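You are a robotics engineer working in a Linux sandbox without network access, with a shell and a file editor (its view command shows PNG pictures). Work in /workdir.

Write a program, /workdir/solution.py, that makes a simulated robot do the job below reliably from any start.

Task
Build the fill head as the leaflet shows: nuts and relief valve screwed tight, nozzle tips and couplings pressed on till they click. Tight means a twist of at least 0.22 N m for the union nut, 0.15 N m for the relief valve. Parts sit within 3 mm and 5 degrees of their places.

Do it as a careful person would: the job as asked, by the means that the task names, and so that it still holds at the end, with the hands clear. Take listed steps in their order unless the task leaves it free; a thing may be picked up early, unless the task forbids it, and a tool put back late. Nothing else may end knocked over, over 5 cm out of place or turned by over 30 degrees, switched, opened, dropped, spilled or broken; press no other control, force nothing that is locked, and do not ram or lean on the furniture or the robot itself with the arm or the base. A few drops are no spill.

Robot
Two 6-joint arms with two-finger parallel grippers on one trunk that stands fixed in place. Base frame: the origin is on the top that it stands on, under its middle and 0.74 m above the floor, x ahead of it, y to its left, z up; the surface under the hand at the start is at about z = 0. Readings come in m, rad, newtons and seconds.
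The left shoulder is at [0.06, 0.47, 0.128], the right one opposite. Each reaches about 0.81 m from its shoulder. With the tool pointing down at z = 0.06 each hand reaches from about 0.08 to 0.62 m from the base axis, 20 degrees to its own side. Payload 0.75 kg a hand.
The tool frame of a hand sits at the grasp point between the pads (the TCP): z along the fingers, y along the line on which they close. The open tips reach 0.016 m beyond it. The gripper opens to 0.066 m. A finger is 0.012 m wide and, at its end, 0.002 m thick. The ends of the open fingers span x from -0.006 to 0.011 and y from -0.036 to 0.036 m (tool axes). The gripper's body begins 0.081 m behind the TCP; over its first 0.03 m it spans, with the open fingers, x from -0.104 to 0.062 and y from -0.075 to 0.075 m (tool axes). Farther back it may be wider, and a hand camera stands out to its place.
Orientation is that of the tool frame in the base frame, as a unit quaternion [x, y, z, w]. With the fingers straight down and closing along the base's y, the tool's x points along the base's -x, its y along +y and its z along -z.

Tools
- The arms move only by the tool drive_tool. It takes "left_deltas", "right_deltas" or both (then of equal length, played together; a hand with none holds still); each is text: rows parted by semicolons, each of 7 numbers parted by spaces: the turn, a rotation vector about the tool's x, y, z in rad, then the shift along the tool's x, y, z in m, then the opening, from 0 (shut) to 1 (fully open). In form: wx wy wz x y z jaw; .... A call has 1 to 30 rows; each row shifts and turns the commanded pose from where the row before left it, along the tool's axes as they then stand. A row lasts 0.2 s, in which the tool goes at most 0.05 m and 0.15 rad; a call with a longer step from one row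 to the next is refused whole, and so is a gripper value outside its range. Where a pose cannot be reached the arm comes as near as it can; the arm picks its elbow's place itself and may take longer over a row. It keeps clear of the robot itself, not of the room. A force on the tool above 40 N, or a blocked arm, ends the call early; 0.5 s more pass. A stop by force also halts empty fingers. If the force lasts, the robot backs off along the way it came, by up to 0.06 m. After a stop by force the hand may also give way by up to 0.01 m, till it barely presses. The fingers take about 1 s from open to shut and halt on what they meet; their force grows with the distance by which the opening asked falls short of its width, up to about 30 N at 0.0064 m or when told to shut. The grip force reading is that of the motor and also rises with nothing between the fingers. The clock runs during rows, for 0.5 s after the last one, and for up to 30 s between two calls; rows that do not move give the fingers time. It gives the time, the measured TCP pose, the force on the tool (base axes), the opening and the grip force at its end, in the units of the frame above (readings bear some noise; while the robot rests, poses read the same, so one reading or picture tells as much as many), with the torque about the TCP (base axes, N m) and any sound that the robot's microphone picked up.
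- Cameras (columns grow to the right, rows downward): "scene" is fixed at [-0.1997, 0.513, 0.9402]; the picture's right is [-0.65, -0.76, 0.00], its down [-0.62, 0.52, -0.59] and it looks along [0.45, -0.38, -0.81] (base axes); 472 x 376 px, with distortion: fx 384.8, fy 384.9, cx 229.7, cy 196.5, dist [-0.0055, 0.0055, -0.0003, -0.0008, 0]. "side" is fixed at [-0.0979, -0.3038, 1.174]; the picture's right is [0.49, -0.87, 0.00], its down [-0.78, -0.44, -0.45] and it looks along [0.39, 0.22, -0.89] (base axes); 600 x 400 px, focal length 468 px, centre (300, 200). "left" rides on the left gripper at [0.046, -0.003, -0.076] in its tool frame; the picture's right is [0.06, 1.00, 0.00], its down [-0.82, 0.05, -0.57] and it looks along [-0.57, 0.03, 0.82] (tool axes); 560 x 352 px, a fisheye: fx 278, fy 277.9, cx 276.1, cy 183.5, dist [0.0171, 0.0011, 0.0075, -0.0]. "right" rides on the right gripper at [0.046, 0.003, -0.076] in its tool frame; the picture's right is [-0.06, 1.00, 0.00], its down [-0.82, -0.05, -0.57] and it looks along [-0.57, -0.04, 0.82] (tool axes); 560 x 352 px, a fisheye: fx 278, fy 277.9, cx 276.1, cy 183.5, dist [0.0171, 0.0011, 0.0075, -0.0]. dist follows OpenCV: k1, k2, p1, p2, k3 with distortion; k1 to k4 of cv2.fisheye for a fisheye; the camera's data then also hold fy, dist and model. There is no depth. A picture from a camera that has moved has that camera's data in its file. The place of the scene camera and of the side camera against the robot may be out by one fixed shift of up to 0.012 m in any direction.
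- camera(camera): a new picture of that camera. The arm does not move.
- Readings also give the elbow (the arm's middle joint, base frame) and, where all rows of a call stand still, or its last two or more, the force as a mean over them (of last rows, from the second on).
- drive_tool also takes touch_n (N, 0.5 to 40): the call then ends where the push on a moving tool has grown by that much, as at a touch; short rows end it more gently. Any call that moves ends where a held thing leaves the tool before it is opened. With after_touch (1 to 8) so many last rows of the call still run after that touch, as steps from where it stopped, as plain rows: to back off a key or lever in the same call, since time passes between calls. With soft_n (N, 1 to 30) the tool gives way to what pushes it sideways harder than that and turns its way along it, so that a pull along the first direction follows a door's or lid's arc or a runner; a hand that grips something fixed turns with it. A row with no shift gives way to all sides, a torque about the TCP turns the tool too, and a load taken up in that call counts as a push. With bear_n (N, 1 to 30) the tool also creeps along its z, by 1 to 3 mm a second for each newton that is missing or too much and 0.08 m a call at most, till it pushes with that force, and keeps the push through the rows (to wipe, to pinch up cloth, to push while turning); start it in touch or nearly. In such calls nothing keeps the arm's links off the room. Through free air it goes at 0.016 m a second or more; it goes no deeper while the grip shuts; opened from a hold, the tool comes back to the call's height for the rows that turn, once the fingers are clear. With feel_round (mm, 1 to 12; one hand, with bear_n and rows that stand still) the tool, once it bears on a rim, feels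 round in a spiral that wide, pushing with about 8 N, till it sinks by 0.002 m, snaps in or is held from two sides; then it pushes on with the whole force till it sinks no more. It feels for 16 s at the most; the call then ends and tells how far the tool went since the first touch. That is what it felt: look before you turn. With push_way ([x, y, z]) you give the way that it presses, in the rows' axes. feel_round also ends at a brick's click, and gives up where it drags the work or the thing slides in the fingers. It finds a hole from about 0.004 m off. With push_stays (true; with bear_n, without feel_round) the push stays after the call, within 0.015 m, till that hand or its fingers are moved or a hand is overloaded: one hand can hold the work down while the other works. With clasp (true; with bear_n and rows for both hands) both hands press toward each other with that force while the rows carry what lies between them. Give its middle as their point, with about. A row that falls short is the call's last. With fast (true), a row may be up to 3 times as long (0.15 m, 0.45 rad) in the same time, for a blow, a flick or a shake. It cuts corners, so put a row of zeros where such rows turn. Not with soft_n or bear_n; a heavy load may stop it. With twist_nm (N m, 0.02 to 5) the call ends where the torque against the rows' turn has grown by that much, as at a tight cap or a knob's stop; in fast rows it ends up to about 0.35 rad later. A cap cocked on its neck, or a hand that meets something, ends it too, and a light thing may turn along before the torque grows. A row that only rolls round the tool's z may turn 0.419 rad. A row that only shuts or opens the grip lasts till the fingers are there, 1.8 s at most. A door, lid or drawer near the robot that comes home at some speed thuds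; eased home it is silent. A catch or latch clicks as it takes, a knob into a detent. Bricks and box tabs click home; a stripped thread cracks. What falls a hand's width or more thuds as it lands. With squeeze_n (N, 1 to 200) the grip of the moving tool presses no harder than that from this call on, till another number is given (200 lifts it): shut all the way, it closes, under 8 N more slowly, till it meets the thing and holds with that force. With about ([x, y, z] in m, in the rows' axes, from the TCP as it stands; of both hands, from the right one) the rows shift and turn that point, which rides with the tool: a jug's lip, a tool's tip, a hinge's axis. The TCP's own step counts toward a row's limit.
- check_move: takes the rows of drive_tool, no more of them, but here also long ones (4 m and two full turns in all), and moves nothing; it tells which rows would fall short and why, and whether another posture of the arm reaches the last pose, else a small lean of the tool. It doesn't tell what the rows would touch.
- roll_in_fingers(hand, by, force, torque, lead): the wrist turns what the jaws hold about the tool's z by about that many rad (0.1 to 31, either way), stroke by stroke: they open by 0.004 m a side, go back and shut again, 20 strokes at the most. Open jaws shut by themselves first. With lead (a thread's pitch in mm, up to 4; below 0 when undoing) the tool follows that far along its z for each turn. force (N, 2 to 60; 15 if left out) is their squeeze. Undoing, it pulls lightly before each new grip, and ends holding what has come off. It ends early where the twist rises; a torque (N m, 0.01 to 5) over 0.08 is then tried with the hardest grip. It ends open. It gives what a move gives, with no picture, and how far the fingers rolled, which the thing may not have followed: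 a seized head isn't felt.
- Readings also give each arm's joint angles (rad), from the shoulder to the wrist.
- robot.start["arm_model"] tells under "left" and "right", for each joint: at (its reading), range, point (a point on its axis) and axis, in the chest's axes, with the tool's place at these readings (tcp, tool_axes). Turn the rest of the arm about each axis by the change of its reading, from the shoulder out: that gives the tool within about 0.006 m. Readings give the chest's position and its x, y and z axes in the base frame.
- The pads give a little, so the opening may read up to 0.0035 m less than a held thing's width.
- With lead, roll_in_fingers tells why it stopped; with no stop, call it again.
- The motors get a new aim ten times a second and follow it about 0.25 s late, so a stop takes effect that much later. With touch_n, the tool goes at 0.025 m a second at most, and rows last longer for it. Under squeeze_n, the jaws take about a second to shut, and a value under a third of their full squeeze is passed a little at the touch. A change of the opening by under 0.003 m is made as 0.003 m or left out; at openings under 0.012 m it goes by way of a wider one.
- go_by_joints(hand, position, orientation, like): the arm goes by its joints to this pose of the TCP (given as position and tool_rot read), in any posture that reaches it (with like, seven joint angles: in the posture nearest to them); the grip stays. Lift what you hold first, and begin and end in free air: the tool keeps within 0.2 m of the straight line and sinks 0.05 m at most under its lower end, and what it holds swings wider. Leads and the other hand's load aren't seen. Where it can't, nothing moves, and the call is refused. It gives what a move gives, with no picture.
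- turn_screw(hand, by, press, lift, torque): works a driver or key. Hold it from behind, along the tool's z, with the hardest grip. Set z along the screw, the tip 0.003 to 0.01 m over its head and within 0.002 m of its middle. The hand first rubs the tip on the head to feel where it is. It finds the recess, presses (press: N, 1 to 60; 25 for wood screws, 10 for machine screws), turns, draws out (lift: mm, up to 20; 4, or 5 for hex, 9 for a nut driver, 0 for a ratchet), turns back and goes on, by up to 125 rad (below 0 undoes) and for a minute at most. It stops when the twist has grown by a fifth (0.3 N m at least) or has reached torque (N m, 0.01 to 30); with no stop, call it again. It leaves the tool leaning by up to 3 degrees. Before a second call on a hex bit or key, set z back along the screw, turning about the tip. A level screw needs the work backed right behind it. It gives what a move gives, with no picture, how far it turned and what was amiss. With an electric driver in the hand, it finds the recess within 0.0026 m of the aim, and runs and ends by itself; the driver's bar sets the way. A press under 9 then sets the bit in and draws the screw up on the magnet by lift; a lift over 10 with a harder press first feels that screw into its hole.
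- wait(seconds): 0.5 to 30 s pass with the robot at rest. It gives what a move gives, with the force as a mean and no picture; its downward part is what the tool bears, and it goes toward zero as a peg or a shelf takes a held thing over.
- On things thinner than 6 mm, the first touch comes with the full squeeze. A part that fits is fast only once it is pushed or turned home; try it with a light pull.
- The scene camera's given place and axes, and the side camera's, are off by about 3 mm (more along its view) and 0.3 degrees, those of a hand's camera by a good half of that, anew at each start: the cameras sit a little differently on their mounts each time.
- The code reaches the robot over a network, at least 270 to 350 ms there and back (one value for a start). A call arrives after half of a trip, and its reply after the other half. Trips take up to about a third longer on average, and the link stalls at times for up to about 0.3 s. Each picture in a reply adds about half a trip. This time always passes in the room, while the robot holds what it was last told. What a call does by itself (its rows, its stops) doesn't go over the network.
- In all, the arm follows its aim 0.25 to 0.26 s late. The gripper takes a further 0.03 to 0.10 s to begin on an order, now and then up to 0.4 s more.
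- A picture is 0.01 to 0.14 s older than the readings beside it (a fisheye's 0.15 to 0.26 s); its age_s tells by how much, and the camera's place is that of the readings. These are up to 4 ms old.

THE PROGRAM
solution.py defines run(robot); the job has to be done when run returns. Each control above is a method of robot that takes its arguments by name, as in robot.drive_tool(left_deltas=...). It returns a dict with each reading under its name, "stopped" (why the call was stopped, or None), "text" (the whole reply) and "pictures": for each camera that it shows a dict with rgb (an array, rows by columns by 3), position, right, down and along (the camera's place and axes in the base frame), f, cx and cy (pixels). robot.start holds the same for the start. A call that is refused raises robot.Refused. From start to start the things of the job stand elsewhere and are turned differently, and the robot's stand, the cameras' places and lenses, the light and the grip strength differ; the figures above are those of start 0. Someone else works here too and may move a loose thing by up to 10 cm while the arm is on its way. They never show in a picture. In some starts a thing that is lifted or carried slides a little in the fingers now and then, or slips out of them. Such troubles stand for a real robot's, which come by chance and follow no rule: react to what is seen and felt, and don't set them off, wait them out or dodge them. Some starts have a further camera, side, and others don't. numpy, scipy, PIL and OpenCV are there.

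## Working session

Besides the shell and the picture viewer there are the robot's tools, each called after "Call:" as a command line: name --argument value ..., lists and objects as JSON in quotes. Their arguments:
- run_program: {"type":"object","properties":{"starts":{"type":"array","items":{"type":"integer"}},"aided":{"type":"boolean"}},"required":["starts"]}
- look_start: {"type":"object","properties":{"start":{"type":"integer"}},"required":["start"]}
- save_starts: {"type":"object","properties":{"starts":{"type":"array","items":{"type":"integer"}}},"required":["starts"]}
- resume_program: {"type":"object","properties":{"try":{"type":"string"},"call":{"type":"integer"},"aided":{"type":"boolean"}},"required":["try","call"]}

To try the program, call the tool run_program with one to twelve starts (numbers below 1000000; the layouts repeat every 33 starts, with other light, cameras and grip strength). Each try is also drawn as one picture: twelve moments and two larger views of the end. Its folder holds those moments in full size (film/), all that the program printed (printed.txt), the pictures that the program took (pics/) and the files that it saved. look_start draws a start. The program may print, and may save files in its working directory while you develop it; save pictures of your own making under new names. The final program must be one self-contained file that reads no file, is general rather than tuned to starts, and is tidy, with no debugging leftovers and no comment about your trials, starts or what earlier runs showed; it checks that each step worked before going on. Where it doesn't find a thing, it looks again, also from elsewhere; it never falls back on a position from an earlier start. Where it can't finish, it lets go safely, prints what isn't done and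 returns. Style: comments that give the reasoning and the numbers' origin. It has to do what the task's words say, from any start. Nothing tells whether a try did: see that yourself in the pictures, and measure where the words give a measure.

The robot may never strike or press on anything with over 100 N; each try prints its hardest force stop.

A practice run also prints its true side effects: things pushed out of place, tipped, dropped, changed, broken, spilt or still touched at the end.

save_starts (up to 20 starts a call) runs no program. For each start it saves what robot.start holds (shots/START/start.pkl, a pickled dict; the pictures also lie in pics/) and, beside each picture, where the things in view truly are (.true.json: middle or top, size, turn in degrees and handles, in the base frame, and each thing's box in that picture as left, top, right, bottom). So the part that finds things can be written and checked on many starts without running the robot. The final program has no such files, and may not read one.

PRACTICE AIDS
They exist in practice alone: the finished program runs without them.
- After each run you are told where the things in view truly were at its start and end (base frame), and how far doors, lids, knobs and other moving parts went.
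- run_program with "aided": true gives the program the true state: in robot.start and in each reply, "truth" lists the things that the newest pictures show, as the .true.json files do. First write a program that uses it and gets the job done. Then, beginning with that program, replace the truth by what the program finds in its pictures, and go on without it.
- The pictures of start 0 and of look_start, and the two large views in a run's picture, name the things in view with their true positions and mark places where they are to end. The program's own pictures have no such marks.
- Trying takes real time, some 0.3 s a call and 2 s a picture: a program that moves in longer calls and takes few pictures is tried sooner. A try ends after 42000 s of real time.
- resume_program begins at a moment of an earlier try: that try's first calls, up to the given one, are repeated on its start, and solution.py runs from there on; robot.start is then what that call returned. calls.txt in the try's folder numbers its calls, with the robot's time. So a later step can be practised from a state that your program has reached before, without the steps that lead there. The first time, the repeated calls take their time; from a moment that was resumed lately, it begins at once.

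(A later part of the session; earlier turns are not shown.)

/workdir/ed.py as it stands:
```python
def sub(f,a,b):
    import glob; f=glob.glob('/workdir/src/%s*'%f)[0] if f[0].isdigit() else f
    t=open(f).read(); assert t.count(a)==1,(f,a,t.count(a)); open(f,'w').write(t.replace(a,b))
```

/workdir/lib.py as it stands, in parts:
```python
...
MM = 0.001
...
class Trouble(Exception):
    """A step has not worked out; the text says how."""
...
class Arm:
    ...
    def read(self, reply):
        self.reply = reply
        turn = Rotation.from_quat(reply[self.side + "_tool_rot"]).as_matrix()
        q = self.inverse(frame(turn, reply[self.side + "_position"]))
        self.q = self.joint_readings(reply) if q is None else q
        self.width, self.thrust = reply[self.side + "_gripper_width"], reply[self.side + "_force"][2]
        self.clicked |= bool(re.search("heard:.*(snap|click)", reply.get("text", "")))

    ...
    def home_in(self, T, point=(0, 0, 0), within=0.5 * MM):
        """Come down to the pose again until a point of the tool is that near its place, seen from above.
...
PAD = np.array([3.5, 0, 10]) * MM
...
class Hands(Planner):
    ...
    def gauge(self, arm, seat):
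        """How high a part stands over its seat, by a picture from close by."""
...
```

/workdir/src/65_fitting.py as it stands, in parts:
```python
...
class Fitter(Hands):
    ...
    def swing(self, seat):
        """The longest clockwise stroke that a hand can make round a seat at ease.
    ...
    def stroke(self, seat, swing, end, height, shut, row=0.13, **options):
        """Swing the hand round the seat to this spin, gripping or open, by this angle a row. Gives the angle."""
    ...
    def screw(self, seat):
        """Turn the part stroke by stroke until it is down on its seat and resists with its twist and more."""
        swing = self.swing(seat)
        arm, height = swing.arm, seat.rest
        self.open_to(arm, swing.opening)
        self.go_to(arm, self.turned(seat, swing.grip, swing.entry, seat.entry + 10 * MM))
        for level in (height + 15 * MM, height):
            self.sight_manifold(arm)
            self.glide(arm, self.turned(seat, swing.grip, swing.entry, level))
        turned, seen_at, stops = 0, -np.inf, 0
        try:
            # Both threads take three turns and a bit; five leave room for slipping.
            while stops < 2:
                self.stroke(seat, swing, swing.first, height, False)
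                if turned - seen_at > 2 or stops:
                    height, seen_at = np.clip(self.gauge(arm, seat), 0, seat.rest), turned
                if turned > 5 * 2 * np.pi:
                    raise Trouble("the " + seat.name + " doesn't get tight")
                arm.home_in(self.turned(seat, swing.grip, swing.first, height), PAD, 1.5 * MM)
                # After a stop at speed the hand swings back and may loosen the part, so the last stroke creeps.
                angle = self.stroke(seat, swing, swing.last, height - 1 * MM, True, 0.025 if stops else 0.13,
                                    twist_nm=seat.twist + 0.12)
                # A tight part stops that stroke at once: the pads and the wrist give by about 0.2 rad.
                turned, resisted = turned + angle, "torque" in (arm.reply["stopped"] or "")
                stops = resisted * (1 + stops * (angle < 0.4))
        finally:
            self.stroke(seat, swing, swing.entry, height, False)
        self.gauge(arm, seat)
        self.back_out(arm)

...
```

Call:
run_program --starts '[15,16,17,18,19,20,21,22]'

```text
start 15: the program ran to its end; ended at 2580 s after 1131 calls; force stops 1, the hardest at 49 N; side effects: none; picture: runs/043_start15/film.png
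truly, at the start (base frame, m): fill tube middle [0.453, 0.249, 0.066], turned -95.0 degrees; can bell middle [0.097, -0.305, 0.015], turned -171.0 degrees; fill tube middle [0.449, 0.204, 0.066], turned -95.0 degrees; can bell middle [0.426, -0.204, 0.015], turned -105.0 degrees; fill tube middle [0.445, 0.159, 0.066], turned -95.0 degrees; can bell middle [0.413, -0.072, 0.015], turned -177.0 degrees; fill tube middle [0.441, 0.114, 0.066], turned -95.0 degrees; can bell middle [0.63, -0.306, 0.015], turned -13.0 degrees; union nut middle [0.048, 0.129, 0.009], turned 163.0 degrees; nozzle tip middle [0.142, -0.174, 0.009], turned 163.0 degrees; union nut middle [0.482, 0.015, 0.009], turned -79.0 degrees; nozzle tip middle [0.302, -0.298, 0.009], turned -137.0 degrees; union nut middle [0.058, 0.282, 0.009], turned 50.0 degrees; nozzle tip middle [0.326, -0.509, 0.009], turned 100.0 degrees; union nut middle [0.318, 0.403, 0.009], turned 4.0 degrees; nozzle tip middle [0.346, -0.341, 0.009], turned -176.0 degrees
truly, at the end (base frame, m): fill tube middle [0.332, 0.025, 0.102], turned -126.0 degrees; can bell middle [0.332, -0.045, 0.081], turned 165.0 degrees; fill tube middle [0.332, -0.046, 0.102], turned -141.0 degrees; can bell middle [0.332, -0.185, 0.081], turned -90.0 degrees; fill tube middle [0.332, -0.115, 0.102], turned -152.0 degrees; can bell middle [0.331, -0.115, 0.081], turned -153.0 degrees; fill tube middle [0.332, -0.185, 0.102], turned 136.0 degrees; can bell middle [0.331, 0.026, 0.081], turned 28.0 degrees; union nut middle [0.332, -0.115, 0.057], turned 16.0 degrees; nozzle tip middle [0.332, -0.185, 0.16], turned 66.0 degrees; union nut middle [0.332, -0.185, 0.057], turned -74.0 degrees; nozzle tip middle [0.332, -0.115, 0.16],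 turned 70.0 degrees; union nut middle [0.332, -0.045, 0.057], turned 41.0 degrees; nozzle tip middle [0.331, 0.026, 0.16], turned 62.0 degrees; union nut middle [0.332, 0.025, 0.057], turned 66.0 degrees; nozzle tip middle [0.332, -0.046, 0.16], turned -70.0 degrees
relief valve: the relief valve doesn't get tight
The fill head is complete.

start 16: the program ran to its end; ended at 2732 s after 1280 calls; force stops 0; side effects: none; picture: runs/043_start16/film.png
truly, at the start (base frame, m): fill tube middle [0.312, 0.306, 0.066], turned -62.0 degrees; can bell middle [0.467, -0.171, 0.015], turned -135.0 degrees; fill tube middle [0.332, 0.266, 0.066], turned -62.0 degrees; can bell middle [0.391, -0.06, 0.015], turned 23.0 degrees; fill tube middle [0.353, 0.226, 0.066], turned -62.0 degrees; can bell middle [0.482, -0.572, 0.015], turned 140.0 degrees; fill tube middle [0.374, 0.186, 0.066], turned -62.0 degrees; can bell middle [0.394, -0.333, 0.015], turned 105.0 degrees; union nut middle [0.462, 0.294, 0.009], turned -167.0 degrees; nozzle tip middle [0.363, -0.264, 0.009], turned 158.0 degrees; union nut middle [0.429, 0.075, 0.009], turned -152.0 degrees; nozzle tip middle [0.182, -0.339, 0.009], turned 135.0 degrees; union nut middle [0.145, -0.105, 0.009], turned 71.0 degrees; nozzle tip middle [0.433, -0.5, 0.009], turned -176.0 degrees; union nut middle [0.21, 0.128, 0.009], turned -39.0 degrees; nozzle tip middle [0.295, -0.532, 0.009], turned 28.0 degrees
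truly, at the end (base frame, m): fill tube middle [0.332, 0.025, 0.102], turned -81.0 degrees; can bell middle [0.332, -0.185, 0.081], turned -145.0 degrees; fill tube middle [0.332, -0.046, 0.102], turned -143.0 degrees; can bell middle [0.332, -0.115, 0.081], turned 87.0 degrees; fill tube middle [0.332, -0.115, 0.102], turned 144.0 degrees; can bell middle [0.331, 0.026, 0.081], turned -146.0 degrees; fill tube middle [0.332, -0.185, 0.102], turned 178.0 degrees; can bell middle [0.332, -0.045, 0.081], turned 141.0 degrees; union nut middle [0.332, 0.025, 0.057], turned 124.0 degrees; nozzle tip middle [0.332, -0.185, 0.16], turned 42.0 degrees; union nut middle [0.332, -0.115, 0.057], turned -67.0 degrees; nozzle tip middle [0.332, -0.115, 0.16], turned -8.0 degrees; union nut middle [0.332, -0.185, 0.057], turned 134.0 degrees; nozzle tip middle [0.332, -0.046, 0.16], turned 37.0 degrees; union nut middle [0.332, -0.045, 0.057], turned -117.0 degrees; nozzle tip middle [0.332, 0.025, 0.16], turned 69.0 degrees
union nut 2: the union nut 2 doesn't get tight
The fill head is complete.

start 17: the program ran to its end; ended at 3668 s after 1601 calls; force stops 5, the hardest at 50 N; side effects: none; picture: runs/043_start17/film.png
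truly, at the start (base frame, m): fill tube middle [0.313, 0.329, 0.066], turned -75.0 degrees; can bell middle [0.377, -0.105, 0.015], turned 83.0 degrees; fill tube middle [0.324, 0.285, 0.066], turned -75.0 degrees; can bell middle [0.097, -0.279, 0.015], turned -125.0 degrees; fill tube middle [0.335, 0.242, 0.066], turned -75.0 degrees; can bell middle [0.336, -0.296, 0.015], turned 47.0 degrees; fill tube middle [0.347, 0.198, 0.066], turned -75.0 degrees; can bell middle [0.429, -0.306, 0.015], turned 98.0 degrees; union nut middle [0.234, 0.209, 0.009], turned 163.0 degrees; nozzle tip middle [0.396, -0.43, 0.009], turned -125.0 degrees; union nut middle [0.156, -0.01, 0.009], turned -26.0 degrees; nozzle tip middle [0.219, -0.232, 0.009], turned -166.0 degrees; union nut middle [0.249, 0.43, 0.009], turned 123.0 degrees; nozzle tip middle [0.307, -0.452, 0.009], turned 120.0 degrees; union nut middle [0.12, 0.286, 0.009], turned 130.0 degrees; nozzle tip middle [0.441, -0.168, 0.009], turned -4.0 degrees
truly, at the end (base frame, m): fill tube middle [0.282, 0.075, 0.102], turned -112.0 degrees; can bell middle [0.282, -0.135, 0.081], turned 103.0 degrees; fill tube middle [0.282, 0.005, 0.102], turned -89.0 degrees; can bell middle [0.282, 0.005, 0.081], turned -143.0 degrees; fill tube middle [0.282, -0.065, 0.102], turned -164.0 degrees; can bell middle [0.282, -0.065, 0.081], turned 72.0 degrees; fill tube middle [0.282, -0.135, 0.102], turned 29.0 degrees; can bell middle [0.281, 0.076, 0.081], turned 20.0 degrees; union nut middle [0.282, -0.065, 0.057], turned 94.0 degrees; nozzle tip middle [0.281, 0.075, 0.16], turned 99.0 degrees; union nut middle [0.282, -0.135, 0.057], turned 90.0 degrees; nozzle tip middle [0.281, -0.136, 0.163], turned -59.0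 degrees; union nut middle [0.282, 0.075, 0.057], turned -177.0 degrees; nozzle tip middle [0.282, 0.005, 0.16], turned -79.0 degrees; union nut middle [0.282, 0.005, 0.057], turned -45.0 degrees; nozzle tip middle [0.282, -0.065, 0.16], turned 71.0 degrees
union nut 1: the union nut 1 isn't seen on its seat
nozzle tip 2: the nozzle tip lies the other way round
nozzle tip 2: the nozzle tip 2 is stuck above its seat
nozzle tip 1: the nozzle tip lies the other way round
nozzle tip 1: stopped on the way: stopped in row 7 (right hand): the force on the tool passed its limit at 49 N (the readings are from after the stop); the commanded pose is now the measured one
nozzle tip 1: stopped on the way: stopped in row 3 (right hand): the force on the tool passed its limit at 50 N (the readings are from after the stop); the commanded pose is now the measured one
nozzle tip 1: stopped on the way: stopped in row 3 (right hand): the force on the tool passed its limit at 48 N (the readings are from after the stop); the commanded pose is now the measured one
nozzle tip 1: stopped on the way: stopped in row 3 (right hand): the force on the tool passed its limit at 47 N (the readings are from after the stop); the commanded pose is now the measured one
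The fill head is complete.

start 18: the program ran to its end; ended at 3839 s after 1609 calls; force stops 1, the hardest at 52 N; side effects: none; picture: runs/043_start18/film.png
truly, at the start (base frame, m): fill tube middle [0.497, 0.415, 0.066], turned -116.0 degrees; can bell middle [0.084, -0.289, 0.015], turned -165.0 degrees; fill tube middle [0.478, 0.374, 0.066], turned -116.0 degrees; can bell middle [0.384, -0.212, 0.015], turned -8.0 degrees; fill tube middle [0.458, 0.334, 0.066], turned -116.0 degrees; can bell middle [0.411, -0.483, 0.015], turned 5.0 degrees; fill tube middle [0.439, 0.293, 0.066], turned -116.0 degrees; can bell middle [0.443, -0.301, 0.015], turned 0.0 degrees; union nut middle [0.467, -0.063, 0.009], turned -110.0 degrees; nozzle tip middle [0.212, -0.458, 0.009], turned -32.0 degrees; union nut middle [0.439, 0.068, 0.009], turned -148.0 degrees; nozzle tip middle [0.535, -0.264, 0.009], turned 165.0 degrees; union nut middle [0.284, 0.313, 0.009], turned 96.0 degrees; nozzle tip middle [0.38, -0.281, 0.009], turned 168.0 degrees; union nut middle [0.242, 0.083, 0.009], turned 87.0 degrees; nozzle tip middle [0.392, -0.042, 0.009], turned -79.0 degrees
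truly, at the end (base frame, m): fill tube middle [0.332, 0.125, 0.102], turned -156.0 degrees; can bell middle [0.332, 0.055, 0.081], turned 28.0 degrees; fill tube middle [0.332, 0.055, 0.102], turned -160.0 degrees; can bell middle [0.332, -0.085, 0.081], turned 25.0 degrees; fill tube middle [0.332, -0.015, 0.102], turned -158.0 degrees; can bell middle [0.332, 0.125, 0.081], turned 105.0 degrees; fill tube middle [0.332, -0.085, 0.102], turned -141.0 degrees; can bell middle [0.332, -0.014, 0.081], turned 41.0 degrees; union nut middle [0.332, -0.085, 0.057], turned 154.0 degrees; nozzle tip middle [0.332, 0.125, 0.16], turned 13.0 degrees; union nut middle [0.332, 0.055, 0.057], turned -95.0 degrees; nozzle tip middle [0.331, 0.055, 0.16], turned 7.0 degrees; union nut middle [0.332, 0.125, 0.057], turned 179.0 degrees; nozzle tip middle [0.332, -0.015, 0.16], turned -7.0 degrees; union nut middle [0.332, -0.015, 0.057], turned 78.0 degrees; nozzle tip middle [0.332, -0.085, 0.16], turned -40.0 degrees
relief valve: the relief valve doesn't get tight
union nut 4: the union nut is not where it was
black coupling on BEER: the coupling lies the other way round
black coupling on BEER: the coupling is not where it was
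black coupling on BEER: the coupling lies the other way round
black coupling on BEER: the coupling is not where it was
The fill head is complete.

start 19: the program ran to its end; ended at 2802 s after 1166 calls; force stops 0; side effects: none; picture: runs/043_start19/film.png
truly, at the start (base frame, m): fill tube middle [0.427, 0.231, 0.066], turned -71.0 degrees; can bell middle [0.559, -0.38, 0.015], turned 109.0 degrees; fill tube middle [0.441, 0.189, 0.066], turned -71.0 degrees; can bell middle [0.358, -0.444, 0.015], turned 130.0 degrees; fill tube middle [0.456, 0.146, 0.066], turned -71.0 degrees; can bell middle [0.203, -0.172, 0.015], turned 33.0 degrees; fill tube middle [0.47, 0.103, 0.066], turned -71.0 degrees; can bell middle [0.227, -0.418, 0.015], turned -138.0 degrees; union nut middle [0.163, -0.085, 0.009], turned 49.0 degrees; nozzle tip middle [0.27, -0.511, 0.009], turned 1.0 degrees; union nut middle [0.247, 0.226, 0.009], turned -93.0 degrees; nozzle tip middle [0.386, -0.536, 0.009], turned 110.0 degrees; union nut middle [0.121, 0.359, 0.009], turned -110.0 degrees; nozzle tip middle [0.404, -0.192, 0.009], turned -45.0 degrees; union nut middle [0.312, 0.352, 0.009], turned -145.0 degrees; nozzle tip middle [0.227, -0.521, 0.009], turned 171.0 degrees
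truly, at the end (base frame, m): fill tube middle [0.332, 0.025, 0.102], turned -97.0 degrees; can bell middle [0.559, -0.38, 0.015], turned 109.0 degrees; fill tube middle [0.332, -0.045, 0.102], turned -142.0 degrees; can bell middle [0.358, -0.444, 0.015], turned 130.0 degrees; fill tube middle [0.332, -0.115, 0.102], turned -141.0 degrees; can bell middle [0.203, -0.172, 0.015], turned 33.0 degrees; fill tube middle [0.332, -0.185, 0.102], turned 177.0 degrees; can bell middle [0.227, -0.418, 0.015], turned -138.0 degrees; union nut middle [0.332, -0.185, 0.057], turned -21.0 degrees; nozzle tip middle [0.27, -0.511, 0.009], turned 1.0 degrees; union nut middle [0.332, -0.115, 0.057], turned -3.0 degrees; nozzle tip middle [0.386, -0.536, 0.009], turned 110.0 degrees; union nut middle [0.121, 0.359, 0.009], turned -110.0 degrees; nozzle tip middle [0.404, -0.192, 0.009], turned -45.0 degrees; union nut middle [0.332, -0.045, 0.057], turned -18.0 degrees; nozzle tip middle [0.227, -0.521, 0.009], turned 171.0 degrees
union nut 1: there is no union nut that a hand can bring
union nut 1: there is no union nut that a hand can bring
union nut 1: there is no union nut that a hand can bring
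union nut 1: there is no union nut that a hand can bring
union nut 1: there is no union nut that a hand can bring
union nut 1: there is no union nut that a hand can bring
union nut 1: there is no union nut that a hand can bring
union nut 1: there is no union nut that a hand can bring
Not done: union nut 1, can bell 4, can bell 3, can bell 2, can bell 1, nozzle tip 4, nozzle tip 3, nozzle tip 2, nozzle tip 1, grey coupling on GAS, black coupling on BEER

start 20: the program ran to its end; ended at 2591 s after 1175 calls; force stops 0; side effects: none; picture: runs/043_start20/film.png
truly, at the start (base frame, m): fill tube middle [0.475, 0.309, 0.066], turned -103.0 degrees; can bell middle [0.438, -0.129, 0.015], turned -48.0 degrees; fill tube middle [0.465, 0.265, 0.066], turned -103.0 degrees; can bell middle [0.361, -0.322, 0.015], turned -32.0 degrees; fill tube middle [0.455, 0.221, 0.066], turned -103.0 degrees; can bell middle [0.187, -0.124, 0.015], turned 74.0 degrees; fill tube middle [0.445, 0.177, 0.066], turned -103.0 degrees; can bell middle [0.161, -0.226, 0.015], turned 53.0 degrees; union nut middle [0.209, 0.008, 0.009], turned -41.0 degrees; nozzle tip middle [0.253, -0.331, 0.009], turned 55.0 degrees; union nut middle [0.126, 0.05, 0.009], turned -15.0 degrees; nozzle tip middle [0.179, -0.365, 0.009], turned -22.0 degrees; union nut middle [0.152, 0.288, 0.009], turned -116.0 degrees; nozzle tip middle [0.281, -0.395, 0.009], turned -56.0 degrees; union nut middle [0.362, 0.154, 0.009], turned 149.0 degrees; nozzle tip middle [0.505, -0.551, 0.009], turned 74.0 degrees
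truly, at the end (base frame, m): fill tube middle [0.332, 0.025, 0.102], turned -150.0 degrees; can bell middle [0.332, -0.184, 0.081], turned -47.0 degrees; fill tube middle [0.332, -0.045, 0.102], turned -144.0 degrees; can bell middle [0.332, 0.025, 0.081], turned 11.0 degrees; fill tube middle [0.332, -0.115, 0.102], turned -162.0 degrees; can bell middle [0.332, -0.116, 0.081], turned 70.0 degrees; fill tube middle [0.332, -0.185, 0.102], turned 146.0 degrees; can bell middle [0.332, -0.045, 0.081], turned 43.0 degrees; union nut middle [0.332, -0.185, 0.057], turned -81.0 degrees; nozzle tip middle [0.332, -0.115, 0.16], turned -11.0 degrees; union nut middle [0.332, -0.115, 0.057], turned -128.0 degrees; nozzle tip middle [0.332, -0.046, 0.16], turned -5.0 degrees; union nut middle [0.332, 0.025, 0.057], turned 162.0 degrees; nozzle tip middle [0.332, -0.185, 0.161], turned 50.0 degrees; union nut middle [0.332, -0.045, 0.057], turned -138.0 degrees; nozzle tip middle [0.332, 0.025, 0.16], turned 66.0 degrees
relief valve: the relief valve is not where it was
The fill head is complete.

start 21: the program ran to its end; ended at 3109 s after 1373 calls; force stops 1, the hardest at 40 N; side effects: none; picture: runs/043_start21/film.png
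truly, at the start (base frame, m): fill tube middle [0.292, 0.319, 0.066], turned -50.0 degrees; can bell middle [0.219, -0.462, 0.015], turned -125.0 degrees; fill tube middle [0.321, 0.284, 0.066], turned -50.0 degrees; can bell middle [0.175, -0.129, 0.015], turned 63.0 degrees; fill tube middle [0.35, 0.25, 0.066], turned -50.0 degrees; can bell middle [0.436, -0.426, 0.015], turned 133.0 degrees; fill tube middle [0.379, 0.215, 0.066], turned -50.0 degrees; can bell middle [0.466, -0.026, 0.015], turned 61.0 degrees; union nut middle [0.202, -0.028, 0.009], turned 67.0 degrees; nozzle tip middle [0.16, -0.369, 0.009], turned -57.0 degrees; union nut middle [0.201, 0.059, 0.009], turned 176.0 degrees; nozzle tip middle [0.288, -0.313, 0.009], turned -73.0 degrees; union nut middle [0.182, 0.361, 0.009], turned -175.0 degrees; nozzle tip middle [0.341, -0.477, 0.009], turned 124.0 degrees; union nut middle [0.479, 0.374, 0.009], turned -101.0 degrees; nozzle tip middle [0.603, -0.526, 0.009], turned -130.0 degrees
truly, at the end (base frame, m): fill tube middle [0.332, 0.025, 0.102], turned -75.0 degrees; can bell middle [0.331, 0.026, 0.081], turned 137.0 degrees; fill tube middle [0.332, -0.045, 0.102], turned 66.0 degrees; can bell middle [0.332, -0.185, 0.081], turned 39.0 degrees; fill tube middle [0.332, -0.115, 0.102], turned 67.0 degrees; can bell middle [0.331, -0.045, 0.081], turned -177.0 degrees; fill tube middle [0.332, -0.185, 0.102], turned 23.0 degrees; can bell middle [0.331, -0.114, 0.081], turned 66.0 degrees; union nut middle [0.332, -0.185, 0.057], turned 70.0 degrees; nozzle tip middle [0.332, 0.025, 0.16], turned 97.0 degrees; union nut middle [0.332, -0.115, 0.057], turned 95.0 degrees; nozzle tip middle [0.332, -0.185, 0.16], turned 50.0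 degrees; union nut middle [0.332, -0.045, 0.057], turned 60.0 degrees; nozzle tip middle [0.332, -0.115, 0.16], turned 8.0 degrees; union nut middle [0.332, 0.025, 0.057], turned -65.0 degrees; nozzle tip middle [0.332, -0.046, 0.16], turned 50.0 degrees
union nut 1: the union nut is not where it was
nozzle tip 1: the right arm would meet the robot's own body
The fill head is complete.

start 22: the program ran to its end; ended at 3841 s after 1788 calls; force stops 2, the hardest at 40 N; side effects: none; picture: runs/043_start22/film.png
truly, at the start (base frame, m): fill tube middle [0.326, 0.395, 0.066], turned -92.0 degrees; can bell middle [0.54, -0.4, 0.015], turned 113.0 degrees; fill tube middle [0.324, 0.35, 0.066], turned -92.0 degrees; can bell middle [0.42, -0.362, 0.015], turned 9.0 degrees; fill tube middle [0.322, 0.305, 0.066], turned -92.0 degrees; can bell middle [0.441, 0.116, 0.015], turned 166.0 degrees; fill tube middle [0.32, 0.26, 0.066], turned -92.0 degrees; can bell middle [0.115, -0.321, 0.015], turned 36.0 degrees; union nut middle [0.463, 0.219, 0.009], turned 151.0 degrees; nozzle tip middle [0.331, -0.278, 0.009], turned 100.0 degrees; union nut middle [0.202, 0.061, 0.009], turned 136.0 degrees; nozzle tip middle [0.433, -0.101, 0.009], turned -14.0 degrees; union nut middle [0.422, 0.378, 0.009], turned -104.0 degrees; nozzle tip middle [0.377, -0.226, 0.009], turned -36.0 degrees; union nut middle [0.268, 0.469, 0.009], turned -1.0 degrees; nozzle tip middle [0.317, -0.44, 0.009], turned 151.0 degrees
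truly, at the end (base frame, m): fill tube middle [0.332, 0.125, 0.102], turned -132.0 degrees; can bell middle [0.332, 0.125, 0.081], turned -151.0 degrees; fill tube middle [0.332, 0.055, 0.102], turned -125.0 degrees; can bell middle [0.331, -0.015, 0.081], turned -5.0 degrees; fill tube middle [0.332, -0.015, 0.102], turned -151.0 degrees; can bell middle [0.332, -0.086, 0.081], turned -83.0 degrees; fill tube middle [0.332, -0.085, 0.102], turned -131.0 degrees; can bell middle [0.333, 0.055, 0.081], turned -120.0 degrees; union nut middle [0.332, -0.015, 0.057], turned 143.0 degrees; nozzle tip middle [0.332, 0.055, 0.16], turned -17.0 degrees; union nut middle [0.332, -0.085, 0.057], turned 120.0 degrees; nozzle tip middle [0.332, -0.015, 0.16], turned -25.0 degrees; union nut middle [0.332, 0.055, 0.057], turned 127.0 degrees; nozzle tip middle [0.332, -0.086, 0.16], turned 64.0 degrees; union nut middle [0.332, 0.125, 0.057], turned -138.0 degrees; nozzle tip middle [0.332, 0.125, 0.16], turned 14.0 degrees
relief valve: the relief valve is not where it was
fill tube 4: the fill tube 4 doesn't go on
black coupling on BEER: there is no coupling that a hand can bring
black coupling on BEER: there is no coupling that a hand can bring
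black coupling on BEER: out of the right arm's reach
black coupling on BEER: stopped on the way: stopped in row 7 (right hand): the force on the tool passed its limit at 40 N (the readings are from after the stop); the commanded pose is now the measured one
black coupling on BEER: stopped on the way: stopped in row 9 (right hand): the force on the tool passed its limit at 40 N (the readings are from after the stop); the commanded pose is now the measured one
black coupling on BEER: there is no coupling that a hand can bring
black coupling on BEER: there is no coupling that a hand can bring
black coupling on BEER: there is no coupling that a hand can bring
Not done: black coupling on BEER
```

```bash
cd /workdir; rm -rf runs/043_*/pics; tail -3 /tmp/t24.out | cut -c1-200; cat seg.sh tt.sh; ./seg.sh 043_start15 'SWING' 'TROUBLE' | grep -E "stopped|GAUGE|SWING|TROUBLE" | cut -c1-170 | head -50
```

```text
OK  039_start7 union nut 180 [458. 137.] gap 72  l125/0/0.5(2.9+0.8) l52(2.6+3.4) 8s
OK  038_start2 can bell 63 [ 208. -344.] gap 44  r62(0.1+2.2) 0s
OK  039_start6 can bell 180 [125. -76.] gap 60  l125/0/0.2(2.5+2.6) l62(1.5+2.2) 9s
#!/bin/bash
# seg.sh RUN 'from-pattern' 'to-pattern' [moves]: events between two lines, surveys left out
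awk -v a="$2" -v b="$3" '$0~a{p=1} p{print} p&&$0~b{exit}' /workdir/runs/$1/trace.txt | grep -vE "^   (part|true)|refine" | awk '/^=== checkpoint.*trouble/{s=1} /^STOCK/{s=0} !s || /SINK|TROUB|loose|held|INSP|GAUGE/' | sed -E 's/ +/ /g; s/\[ /[/g; s/ Mz [-0-9.]+//; s/sight_manifold/M/; s/stops so far: [0-9]+, the hardest at [0-9]+ N//' | cut -c1-${W:-130} | if [ -z "$4" ]; then grep -vE "^ [0-9]+ .*F \[.*\] $| M n"; else cat; fi
#!/bin/bash
# tt.sh RUN [from-call] [to-call]: compact trace
awk -v a=${2:-0} -v b=${3:-99999} '/^  [0-9]/{n=$1} n>=a && n<=b' /workdir/runs/$1/trace.txt | sed -E 's/ +/ /g; s/\[ /[/g; s/ Mz [-0-9.]+//; s/sight_manifold/M/; s/stops so far: [0-9]+, the hardest at [0-9]+ N//' | cut -c1-${W:-150}
SWING right lean 0 [585. 261. 423.]
GAUGE relief valve [1.1 1.1 5.1] ax [-1.7 -1.2]
GAUGE relief valve [0.6 0.9 3.4] ax [-1. -0.8]
GAUGE relief valve [0.6 0.8 2. ] ax [-1.1 -0.9]
GAUGE relief valve [0.6 0.5 0.7] ax [-1.1 -0.5]
 158 401s r [278 -81 75] off [0. 0. 0.] w24.6 g31 F [1 3 4] stopped in row 19 (right hand): the torque grew by the amount asked; t
GAUGE relief valve [0.6 0.8 0.3] ax [-1.3 -0.7]
 170 468s r [275 -63 80] off [0. 0. 0.] w0.0 g25 F [1 3 1] stopped in row 11 (right hand): the held thing left the tool; the comma
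GAUGE relief valve [0.6 0.6 0.2] ax [-1.1 -0.7]
 176 486s r [277 -82 74] off [0. 0. 0.] w24.8 g32 F [1 2 0] stopped in row 4 (right hand): the torque grew by the amount asked; th
GAUGE relief valve [0.5 0.5 0.1] ax [-1. -0.4]
 188 552s r [274 -63 79] off [0. 0. 0.] w0.0 g25 F [2 3 1]  stopped in row 9 (right hand): the force on the tool passed its limit 
GAUGE relief valve [0.5 0.6 0.1] ax [-1.1 -0.6]
 193 568s r [278 -81 76] off [0. 0. 0.] w24.8 g32 F [0 0 1]  stopped in row 4 (right hand): the torque grew by the amount asked; t
GAUGE relief valve [0.4 0.7 0.1] ax [-1.1 -0.6]
 202 622s r [261 -72 78] off [0. 0. 0.] w0.0 g25 F [-4 -4 -1]  stopped in row 6 (right hand): the held thing left the tool; the co
GAUGE relief valve [0.4 0.4 -0.1] ax [-1. -0.6]
TROUBLE the relief valve doesn't get tight < screw step assemble run run
```

```bash
cd /workdir; W=260 ./tt.sh 043_start15 152 176 | grep -v " M n"; echo; ./seg.sh 043_start16 'DONE union nut 3' 'DONE union nut 2' | grep -E "stopped|GAUGE|SWING|TROUBLE" | cut -c1-150 | tail -32
```

```text
 152 380s r [278 -82 78] off [0.2 -0.6 -0.8] w24.6 g32 F [1 0 -3] 
 154 391s r [277 -80 82] off [-0.5 1.2 2.3] w33.5 g0 F [-2 -2 -2] 
 v59 gauge n58 sh0.87 q0.73 d [0.6 0.5 -1.3] ax [-1.1 -0.5 -0. ]
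GAUGE relief valve [0.6 0.5 0.7] ax [-1.1 -0.5]
 156 394s r [278 -83 75] off [0. -1.8 -3.1] w33.5 g0 F [1 0 4] 
 157 395s r [277 -82 76] off [-1.2 -0.6 -1.9] w33.5 g0 F [2 0 4] 
 158 401s r [278 -81 75] off [0. 0. 0.] w24.6 g31 F [1 3 4] stopped in row 19 (right hand): the torque grew by the amount asked; the commanded pose is now the measured one
 159 406s r [278 -80 82] off [0.3 1.8 3.9] w34.6 g0 F [4 6 -2] 
 v60 gauge n62 sh0.93 q0.76 d [0.6 0.8 -0.5] ax [-1.3 -0.7 -0. ]
GAUGE relief valve [0.6 0.8 0.3] ax [-1.3 -0.7]
 161 408s r [277 -83 74] off [-1.2 -1. -3.5] w34.6 g0 F [0 -2 2] 
 162 410s r [278 -82 77] off [-0. -0.3 -0.9] w34.6 g0 F [1 2 4] 
 170 468s r [275 -63 80] off [0. 0. 0.] w0.0 g25 F [1 3 1] stopped in row 11 (right hand): the held thing left the tool; the commanded pose is now the measured one
 172 479s r [278 -84 78] off [0. -2.9 0.1] w34.0 g0 F [1 2 -2] 
 v61 gauge n54 sh0.84 q0.75 d [0.6 0.6 -0.1] ax [-1.1 -0.7 -0. ]
GAUGE relief valve [0.6 0.6 0.2] ax [-1.1 -0.7]
 174 482s r [278 -79 79] off [0.2 2.2 1.4] w34.0 g0 F [0 0 3] 
 175 483s r [278 -82 75] off [0.3 -0.5 -2.1] w34.0 g0 F [0 2 4] 
 176 486s r [277 -82 74] off [0. 0. 0.] w24.8 g32 F [1 2 0] stopped in row 4 (right hand): the torque grew by the amount asked; the commanded pose is now the measured one

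GAUGE union nut 2 [0.2 0.1 5.7] ax [0.2 0.3]
SWING right lean -30 [372. 351. 360.]
GAUGE union nut 2 [-0.1 0.2 5.8] ax [0.3 0.4]
GAUGE union nut 2 [0.1 0.2 5.1] ax [0.3 0.4]
GAUGE union nut 2 [0.3 0.3 4.2] ax [0.1 0.3]
GAUGE union nut 2 [-0. 0.2 3.8] ax [0.4 0.3]
GAUGE union nut 2 [0.2 0.2 3. ] ax [0.1 0.3]
GAUGE union nut 2 [0.3 0.3 2.3] ax [0.2 0.3]
GAUGE union nut 2 [0.3 0.4 1.5] ax [0.3 0.3]
GAUGE union nut 2 [0.1 0.2 0.9] ax [0.2 0.3]
GAUGE union nut 2 [0.1 0.2 0.3] ax [0.1 0.4]
 587 1331s r [329 -43 71] off [0. 0. 0.] w32.4 g33 F [0 2 2] stopped in row 5 (right hand): the torque grew by the amount asked; t
GAUGE union nut 2 [0.1 0.2 -0.2] ax [0. 0.4]
 592 1344s r [331 -43 71] off [0. 0. 0.] w32.5 g34 F [1 5 4] stopped in row 5 (right hand): the torque grew by the amount asked; t
GAUGE union nut 2 [0.3 0.3 -0.4] ax [0.1 0.2]
GAUGE union nut 2 [0.4 0.2 -0.4] ax [-0.2 0.3]
GAUGE union nut 2 [0.4 0.3 -0.4] ax [-0.1 0.3]
GAUGE union nut 2 [0.2 0.2 -0.3] ax [-0.1 0.2]
GAUGE union nut 2 [0.4 0.4 -0.4] ax [-0.1 0.2]
GAUGE union nut 2 [0.3 0.2 -0.3] ax [-0. 0.4]
TROUBLE the union nut 2 doesn't get tight < screw step assemble run run
GAUGE union nut 2 [0.8 0.1 -0.5] ax [-0.3 0.4]
GAUGE union nut 2 [0.3 0.2 -0.3] ax [0. 0.4]
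GAUGE union nut 2 [0.3 0.2 -0.3] ax [0.1 0.4]
GAUGE union nut 2 [0.1 0.2 -0.2] ax [0.1 0.3]
GAUGE union nut 2 [0.1 0.1 -0.2] ax [0.2 0.3]
```

```bash
cd /workdir; for r in runs/039_start{3,4,5,6} runs/043_*; do echo -n "${r#runs/} "; awk '/^SWING/{printf "\n   %s %s %s %s: ", $2,$4,$5,$6; on=1; n=0} /^DONE|^TROUBLE/{on=0} on && / g(2[5-9]|3[0-9]) /{ if (match($0,/stopped in row [0-9]+/)) {s=substr($0,RSTART+15,RLENGTH-15); t=($0~/torque/)?"T":($0~/left the/)?"L":"F"; printf "(%d) %s%s ", n,t,s; n=0} else n++ }' $r/trace.txt | sed -E 's/\(0\) //g' | cut -c1-130; echo; done | grep -v '^$' | sed 's/^   //' | tr '\n' '|' | sed -E 's/\|(0[34])/\n\1/g; s/right/r/g; s/left/l/g; s/\. / /g; s/\[//g' | cut -c1-420
```

```text
039_start3 |l 0 462 138.: (4) T19 T4 T14 |r -30 552 348.: (5) T13 T6 |l -30 369 348.: (50) T5 T16 |l -45 210 186.: (2) F6 (4) F6 (38) T3 T5 |l -37 381 159.: (5) T3 T4 
039_start4 |r 0 594 270.: (3) T19 T6 |r -30 552 348.: (5) T15 T10 |l -37 561 519.: (26) T7 T4 |l -45 210 150.: (18) T4 T5 |l -30 372 168.: (5) T13 T4 
039_start5 |l 0 459 135.: (3) T17 T15 |r -30 552 348.: (5) T15 T14 |l -30 369 348.: (49) T4 T8 |l -37 201 162.: (28) T5 T14 |l -30 372 168.: (5) T15 T4 
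039_start6 |r 0 585 261.: (3) T17 T14 |r -30 552 348.: (5) T13 T4 |r -37 561 519.: (26) T8 T4 |l -30 372 351.: (51) T5 T17 |l -37 381 180.: (5) T20 T4 
043_start15 |r 0 585 261.: (3) T19 L11 T4 F9 T4 L6 |r 0 585 261.: T4 T12 |r -30 552 348.: (5) T13 T12 |r -37 561 519.: (26) T6 T4 |r -30 372 351.: (53) T4 T15 |l -30 372 183.: (5) T29 T4 
043_start16 |r 0 582 261.: (3) T30 T12 |r -30 552 348.: (5) T13 T12 |r -37 561 519.: (26) T5 T13 |r -30 372 351.: (53) T5 (1) T5 |r -30 372 351.: (8) T3 T4 |l -30 372 183.: (5) T29 T4 
043_start17 |r 0 588 264.: (3) T23 L12 T4 T18 |r -30 552 348.: (5) T16 T4 |r -37 561 519.: (25) T8 T4 |r -30 372 351.: (53) T4 T13 |l -30 372 168.: (5) T12 T4 |l -30 372 168.: T12 T4 
043_start18 |l 0 456 132.: (3) T18 T4 L30 T4 F8 |l 0 456 135.: T4 T4 T6 |r -30 552 348.: (5) T14 T5 |l -30 369 348.: (52) T4 T8 |l -30 372 351.: (51) T4 (1) T4 (1) T4 T4 |l -30 372 168.: (5) T13 T4 
043_start19 |r 0 582 258.: (3) T21 T28 T11 |r -30 552 348.: (5) T14 T4 |r -30 192 168.: (45) T6 T5 |r -30 372 351.: (53) T5 T15 
043_start20 |r 0 585 261.: (3) T17 T4 T17 |r -30 552 348.: (5) T14 T4 |r -37 561 519.: (26) T4 T4 |r -30 372 351.: (53) T4 T13 |l -37 381 189.: (5) T30 T4 
043_start21 |r 0 585 261.: (3) T25 T29 T12 |r -30 552 348.: (5) T14 T16 |r -30 192 168.: (45) T6 T4 |r -30 372 351.: (55) T4 T4 |l -30 372 186.: (6) T6 F9 T15 T3 
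043_start22 |l 0 462 138.: (3) T21 T8 |r -30 552 348.: (5) T16 T4 |l -30 369 348.: (52) T4 T4 |l -30 372 351.: (50) T5 T4 |l -30 372 168.: (5) T13 T12 |
```

```bash
cd /workdir; cat > /tmp/e7.py <<'EOF'
from ed import sub
s=open('src/65_fitting.py').read()
a=s.index('        turned, seen_at, stops = 0'); b=s.index('        finally:')
s=s[:a]+'''        turned, seen_at, met, tight = 0, -np.inf, False, False
        try:
            while not tight:
                self.stroke(seat, swing, swing.first, height, False)
                if turned - seen_at > 2 or met:
                    height, seen_at = np.clip(self.gauge(arm, seat), 0, seat.rest), turned
                # Both threads take three turns and a bit; five leave room for slipping.
                if turned > 5 * 2 * np.pi:
                    raise Trouble("the " + seat.name + " doesn't get tight")
                arm.home_in(self.turned(seat, swing.grip, swing.first, height), PAD, 1.5 * MM)
                # After a stop at speed the hand swings back and may loosen the part, so the last strokes creep.
                # They fit in one call, since each call counts the twist from its own start.
                end, row = (max(swing.last, swing.first - 0.65), 0.025) if met else (swing.last, 0.13)
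                angle = self.stroke(seat, swing, end, height - 1 * MM, True, row, twist_nm=seat.twist + 0.04)
                resisted = "torque" in (arm.reply["stopped"] or "")
                # A tight part stops such a stroke at once. The stop comes 0.25 s late, which adds 0.3 N m or so.
                turned, met, tight = turned + angle, met or resisted, met and resisted and angle < 0.4
'''+s[b:]
open('src/65_fitting.py','w').write(s)
EOF
PYTHONPATH=. python /tmp/e7.py; ./seg.sh 043_start17 'DONE union nut 2' 'DONE union nut 1' | grep -B6 -A8 TROUBLE | head -40; ./seg.sh 043_start17 'DONE can bell 1' 'DONE nozzle tip 3'
```

```text
GAUGE union nut 1 [-0.8 -0.5 0.8] ax [-0.2 0.1]
 772 1893s l [278 76 72] off [0. 0. 0.] w33.3 g33 F [1 -2 -7] stopped in row 12 (left hand): the torque grew by the amount asked; 
 v179 gauge n38 sh0.79 q0.78 d [-0.6 -0.5 -0.5] ax [-0.4 0.1 -0. ]
GAUGE union nut 1 [-0.6 -0.5 0.3] ax [-0.4 0.1]
 775 1899s l [278 74 71] off [0. 0. 0.] w33.3 g33 F [-1 7 -5] stopped in row 4 (left hand): the torque grew by the amount asked; t
 v180 gauge n17 sh0.40 q0.33 d [-0.1 0.4 0. ] ax [-0.2 1.6 -0. ]
TROUBLE the union nut 1 isn't seen on its seat < gauge screw step assemble run
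GAUGE union nut 1 [0.2 0.2 -0.3] ax [0.2 0.1]
INSPECT True
GAUGE union nut 1 [-0.4 -0.5 0.3] ax [-0.1 0.2]
GAUGE union nut 1 [-0.6 -0.6 0.3] ax [-0. 0.1]
GAUGE union nut 1 [0.1 -0.3 -0.5] ax [0.3 0. ]
DONE can bell 1 905 2153s cpu 126 mem 366
=== checkpoint 905 can bell 1
WAY nozzle tip 4 [216. -232. 9.] r-52(3.3+2.5) > r0(0.7+1.0)
 v205 fit_of n54 sh0.89 q0.85 d [-1.1 -0.4 0.8] ax [0. -0.2 -0. ]
 v205 fit_of n23 sh0.46 q0.43 d [0.2 -0.4 1. ] ax [-0.3 1. 0. ]
 v206 held n45 q0.66/0.67 pad [-1. -0.1 0.6] lean 0.3 
 v207 held n32 q0.45/0.46 
SINK nozzle tip True 0.7 of -1.0 F9
 v208 fit_of n62 sh1.00 q0.90 d [2.2 1. 1.4] ax [-0.2 -0.2 -0. ]
 v208 fit_of n45 sh0.82 q0.66 d [4.2 -1.2 -4.4] ax [-6.9 7.4 0.9]
WAY nozzle tip 4 [382. -59. 13.] r0(0.4+1.0)
 v209 fit_of n57 sh1.00 q0.94 d [-0.5 0.4 1.5] ax [-0. 0.1 0. ]
 v209 fit_of n45 sh1.00 q0.95 d [-1.1 -0.1 -3.6] ax [0.9 0.8 0. ]
 v210 held n46 q0.67/0.66 pad [-0.1 -0. 1.3] lean 0.8 
 v211 held n45 q0.63/0.64 
SINK nozzle tip True 5.8 of 7.0 F12
 939 2222s r [281 -133 171] off [-0.1 -0.3 -1.1] w17.0 g33 F [2 2 15] heard: snap
PUSH clicked True
DONE nozzle tip 4 942 2227s cpu 132 mem 366
=== checkpoint 942 nozzle tip 4
WAY nozzle tip 3 [439. -167. 9.] r90(1.2+1.0) > r37(3.4+1.8) > r0(0.7+1.0)
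 v212 fit_of n54 sh0.89 q0.80 d [0.7 -0.5 1.7] ax [-0. -0.1 0.4]
 v212 fit_of n30 sh0.60 q0.54 d [-6. -0.1 1.6] ax [-0. -0.1 -0.3]
 v213 held n54 q0.77/0.77 pad [0.2 0. 0.2] lean 0.2 
 v214 held n49 q0.71/0.71 
SINK nozzle tip True 1.8 of -1.0 F16
 v215 fit_of n56 sh0.92 q0.81 d [-2.9 1.6 2.2] ax [-0.4 0.2 0.3]
 v215 fit_of n27 sh0.53 q0.45 d [0.4 7.5 1.4] ax [0.1 -0.1 -0.1]
WAY nozzle tip 3 [118. -58. 10.] r37(3.0+1.9) > r0(0.7+1.0)
 v216 fit_of n65 sh0.98 q0.92 d [-0.7 -1.2 0.3] ax [0.3 -0.2 -0.2]
 v216 fit_of n43 sh0.96 q0.89 d [2.7 4.5 0.4] ax [-0.1 0.1 -0.2]
 v217 held n44 q0.66/0.66 pad [1.2 0. 1.3] lean 0.2 
 v218 held n48 q0.68/0.70 
SINK nozzle tip True 0.5 of -1.0 F16
 v219 fit_of n57 sh1.00 q0.94 d [0.7 1. 1.9] ax [0.3 0.3 -0. ]
 v219 fit_of n46 sh1.00 q0.97 d [0.8 1.6 -2.8] ax [-0.4 -2.1 0. ]
WAY nozzle tip 3 [121. -139. 13.] r0(0.6+1.0)
 v220 fit_of n58 sh1.00 q0.95 d [0.1 -1.2 0.9] ax [0.1 0. -0. ]
 v220 fit_of n46 sh1.00 q0.97 d [-0.2 -2. -4.1] ax [0.4 1.6 0. ]
 v221 held n43 q0.67/0.67 pad [-0.4 -0.1 1.7] lean 0.9 
 v222 held n46 q0.67/0.68 
 v223 held n46 q0.66/0.66 
SINK nozzle tip True 8.1 of 7.0 F4
 995 2334s r [282 -63 168] off [0.2 -0.1 -1.7] w16.6 g33 F [5 9 27] heard: snap
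PUSH clicked True
DONE nozzle tip 3 998 2339s cpu 149 mem 366
```

```bash
cd /workdir; ./tt.sh 043_start17 932 942 | grep -v " M n"; ./seg.sh 043_start17 'DONE nozzle tip 3' 'DONE nozzle tip 1' | cut -c1-110
```

```text
 932 2212s r [282 -132 185] off [0.9 0.8 0.5] w17.0 g32 F [1 0 3] 
 933 2214s r [281 -133 183] off [-0.9 -1. -1.4] w17.0 g33 F [0 0 2] 
 934 2216s r [281 -132 185] off [-0.2 0.4 0.4] w17.0 g33 F [1 1 3] 
 935 2217s r [281 -133 178] off [-0.2 -0.1 0.4] w17.0 g33 F [1 3 8] 
 936 2218s r [281 -133 175] off [-0.1 -0.3 2.6] w17.0 g33 F [2 3 12] 
SINK nozzle tip True 5.8 of 7.0 F12
 937 2220s r [281 -133 174] off [-0.1 -0.2 0.5] w17.0 g32 F [-2 -2 10] 
 938 2221s r [281 -133 173] off [0. -0.3 -0.4] w17.0 g33 F [0 2 14] 
 939 2222s r [281 -133 171] off [-0.1 -0.3 -1.1] w17.0 g33 F [2 2 15] heard: snap
 940 2223s r [282 -133 171] off [0. -0.3 -0.2] w17.0 g33 F [-4 -4 2] 
PUSH clicked True
 941 2225s r [282 -133 171] off [0. -0.5 -0.1] w27.8 g0 F [-2 -3 -2] 
 942 2227s r [282 -134 195] off [0.3 -0.9 0.2] w27.8 g0 F [0 2 -4] 
DONE nozzle tip 4 942 2227s cpu 132 mem 366
=== checkpoint 942 nozzle tip 4
WAY nozzle tip 3 [439. -167. 9.] r90(1.2+1.0) > r37(3.4+1.8) > r0(0.7+1.0)
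DONE nozzle tip 3 998 2339s cpu 149 mem 366
=== checkpoint 998 nozzle tip 3
WAY nozzle tip 2 [393. -429. 9.] r37(3.3+1.9) > l0(0.7+1.5)
 v224 fit_of n64 sh1.00 q0.96 d [-1. -3.4 -0.2] ax [0.8 -0.6 -0.4]
 v224 fit_of n44 sh0.94 q0.91 d [3.2 1.8 -0.1] ax [-0.7 0.5 -0.3]
 v225 held n41 q0.59/0.59 pad [0.6 0.1 1.2] lean -0.6 
 v226 held n46 q0.65/0.67 
SINK nozzle tip True 1.8 of -1.0 F13
 v227 fit_of n58 sh1.00 q0.87 d [-0.1 0.1 2. ] ax [0.3 -0.4 -0. ]
 v227 fit_of n45 sh1.00 q0.97 d [-0. 0.7 -1.8] ax [-0.3 -1.2 0. ]
TROUBLE the nozzle tip lies the other way round < sight_loose lay_down put_down bring step
STOCK 1089 2547s cpu 172 mem 366 views 228..263 missing [] rack 1 leaflet 2
WAY nozzle tip 2 [121. -60. 7.] NONE
WAY nozzle tip 2 [305. -452. 10.] r-52(2.2+2.6) > l0(0.7+1.5)
 v264 fit_of n54 sh0.89 q0.83 d [-0.6 0.3 0.3] ax [0.1 0.1 -0.2]
 v264 fit_of n22 sh0.44 q0.42 d [-0.2 -0.5 1. ] ax [0.2 0.1 0. ]
 v265 held n45 q0.62/0.61 pad [-0.7 -0. 0.7] lean 0.4 
 v266 held n34 q0.45/0.47 
SINK nozzle tip True 0.9 of -1.0 F6
 v267 fit_of n62 sh1.00 q0.89 d [0.7 1.1 1.2] ax [-0.4 0. -0. ]
 v267 fit_of n43 sh0.81 q0.66 d [1.3 -1.6 -4.8] ax [-2.2 9.8 0.9]
WAY nozzle tip 2 [380. 61. 13.] l0(0.5+1.5)
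 v268 fit_of n58 sh1.00 q0.89 d [-0.4 0.5 1.5] ax [0.3 0. 0. ]
 v268 fit_of n46 sh1.00 q0.94 d [-0.8 1.1 -3.5] ax [0.6 -1.1 0. ]
 v269 held n41 q0.58/0.59 pad [-0.1 0.3 1.6] lean 1.0 
 v270 held n39 q0.59/0.60 
SINK nozzle tip True 8.9 of 7.0 F6
PUSH clicked False
 1159 2676s l [281 5 185] off [0. 0. 0.] w14.4 g13 F [1 -5 6]  stopped in row 2 (left hand): the force on the 
 1160 2678s l [281 1 190] off [0. 0. 0.] w11.8 g0 F [2 -5 4]  stopped in row 2 (left hand): the held thing lef
PUSH clicked False
 v274 gauge n64 sh1.00 q0.91 d [-0.2 -0.3 -2.3] ax [3. 3.1 -0.2]
GAUGE nozzle tip 2 [-0.2 -0.3 4.7] ax [3. 3.1]
INSPECT True
TROUBLE the nozzle tip 2 is stuck above its seat < step assemble run run <module>
GAUGE nozzle tip 2 [0.1 -0.1 3.9] ax [3.7 3. ]
INSPECT True
 1189 2734s l [281 3 187] off [0. 0. 0.] w11.8 g0 F [2 -4 2]  stopped in row 4 (left hand): the held thing lef
 v280 held n10 q0.18/0.33 
 v281 held n11 q0.20/0.34 
SINK nozzle tip True 1.9 of -1.0 F10
TROUBLE the nozzle tip lies the other way round < sight_loose lay_down put_down bring step
TROUBLE stopped on the way: stopped in row 7 (right hand): the force on the tool passed its limit at 49 N (the
TROUBLE stopped on the way: stopped in row 3 (right hand): the force on the tool passed its limit at 50 N (the
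TROUBLE stopped on the way: stopped in row 3 (right hand): the force on the tool passed its limit at 48 N (the
TROUBLE stopped on the way: stopped in row 3 (right hand): the force on the tool passed its limit at 47 N (the
STOCK 1435 3298s cpu 230 mem 455 views 355..390 missing [] rack 1 leaflet 2
WAY nozzle tip 1 [383. -65. 10.] r-52(2.1+2.6) > l0(1.1+1.4)
 v391 fit_of n56 sh0.85 q0.77 d [1.6 0.6 1. ] ax [-0.7 -0.4 -0.1]
 v391 fit_of n20 sh0.38 q0.36 d [0.9 1.3 1.3] ax [0.3 0.2 -0.2]
 v392 held n39 q0.52/0.52 pad [0. -0.1 0.7] lean 0.8 
 v393 held n30 q0.44/0.48 
SINK nozzle tip True 0.3 of -1.0 F8
 v394 fit_of n62 sh1.00 q0.89 d [-0.1 1.7 1.1] ax [0. -0.1 -0. ]
 v394 fit_of n41 sh0.76 q0.62 d [0.5 -0.9 -4.9] ax [-2.2 9.3 0.8]
WAY nozzle tip 1 [380. 61. 13.] l0(0.9+1.4)
 v395 fit_of n58 sh1.00 q0.88 d [-3.2 -1.3 1.1] ax [0. 0.4 -0. ]
 v395 fit_of n45 sh1.00 q0.90 d [-3.8 -0.9 -4.6] ax [1.3 -1. 0. ]
 v396 held n53 q0.77/0.77 pad [-0.2 0.3 1.7] lean 0.6 
 v397 held n43 q0.63/0.64 
SINK nozzle tip True 4.7 of 7.0 F14
 1471 3378s l [281 72 169] off [-0.6 0.1 -2.7] w16.3 g33 F [3 -6 15] heard: snap 
PUSH clicked True
DONE nozzle tip 1 1474 3384s cpu 236 mem 455
```

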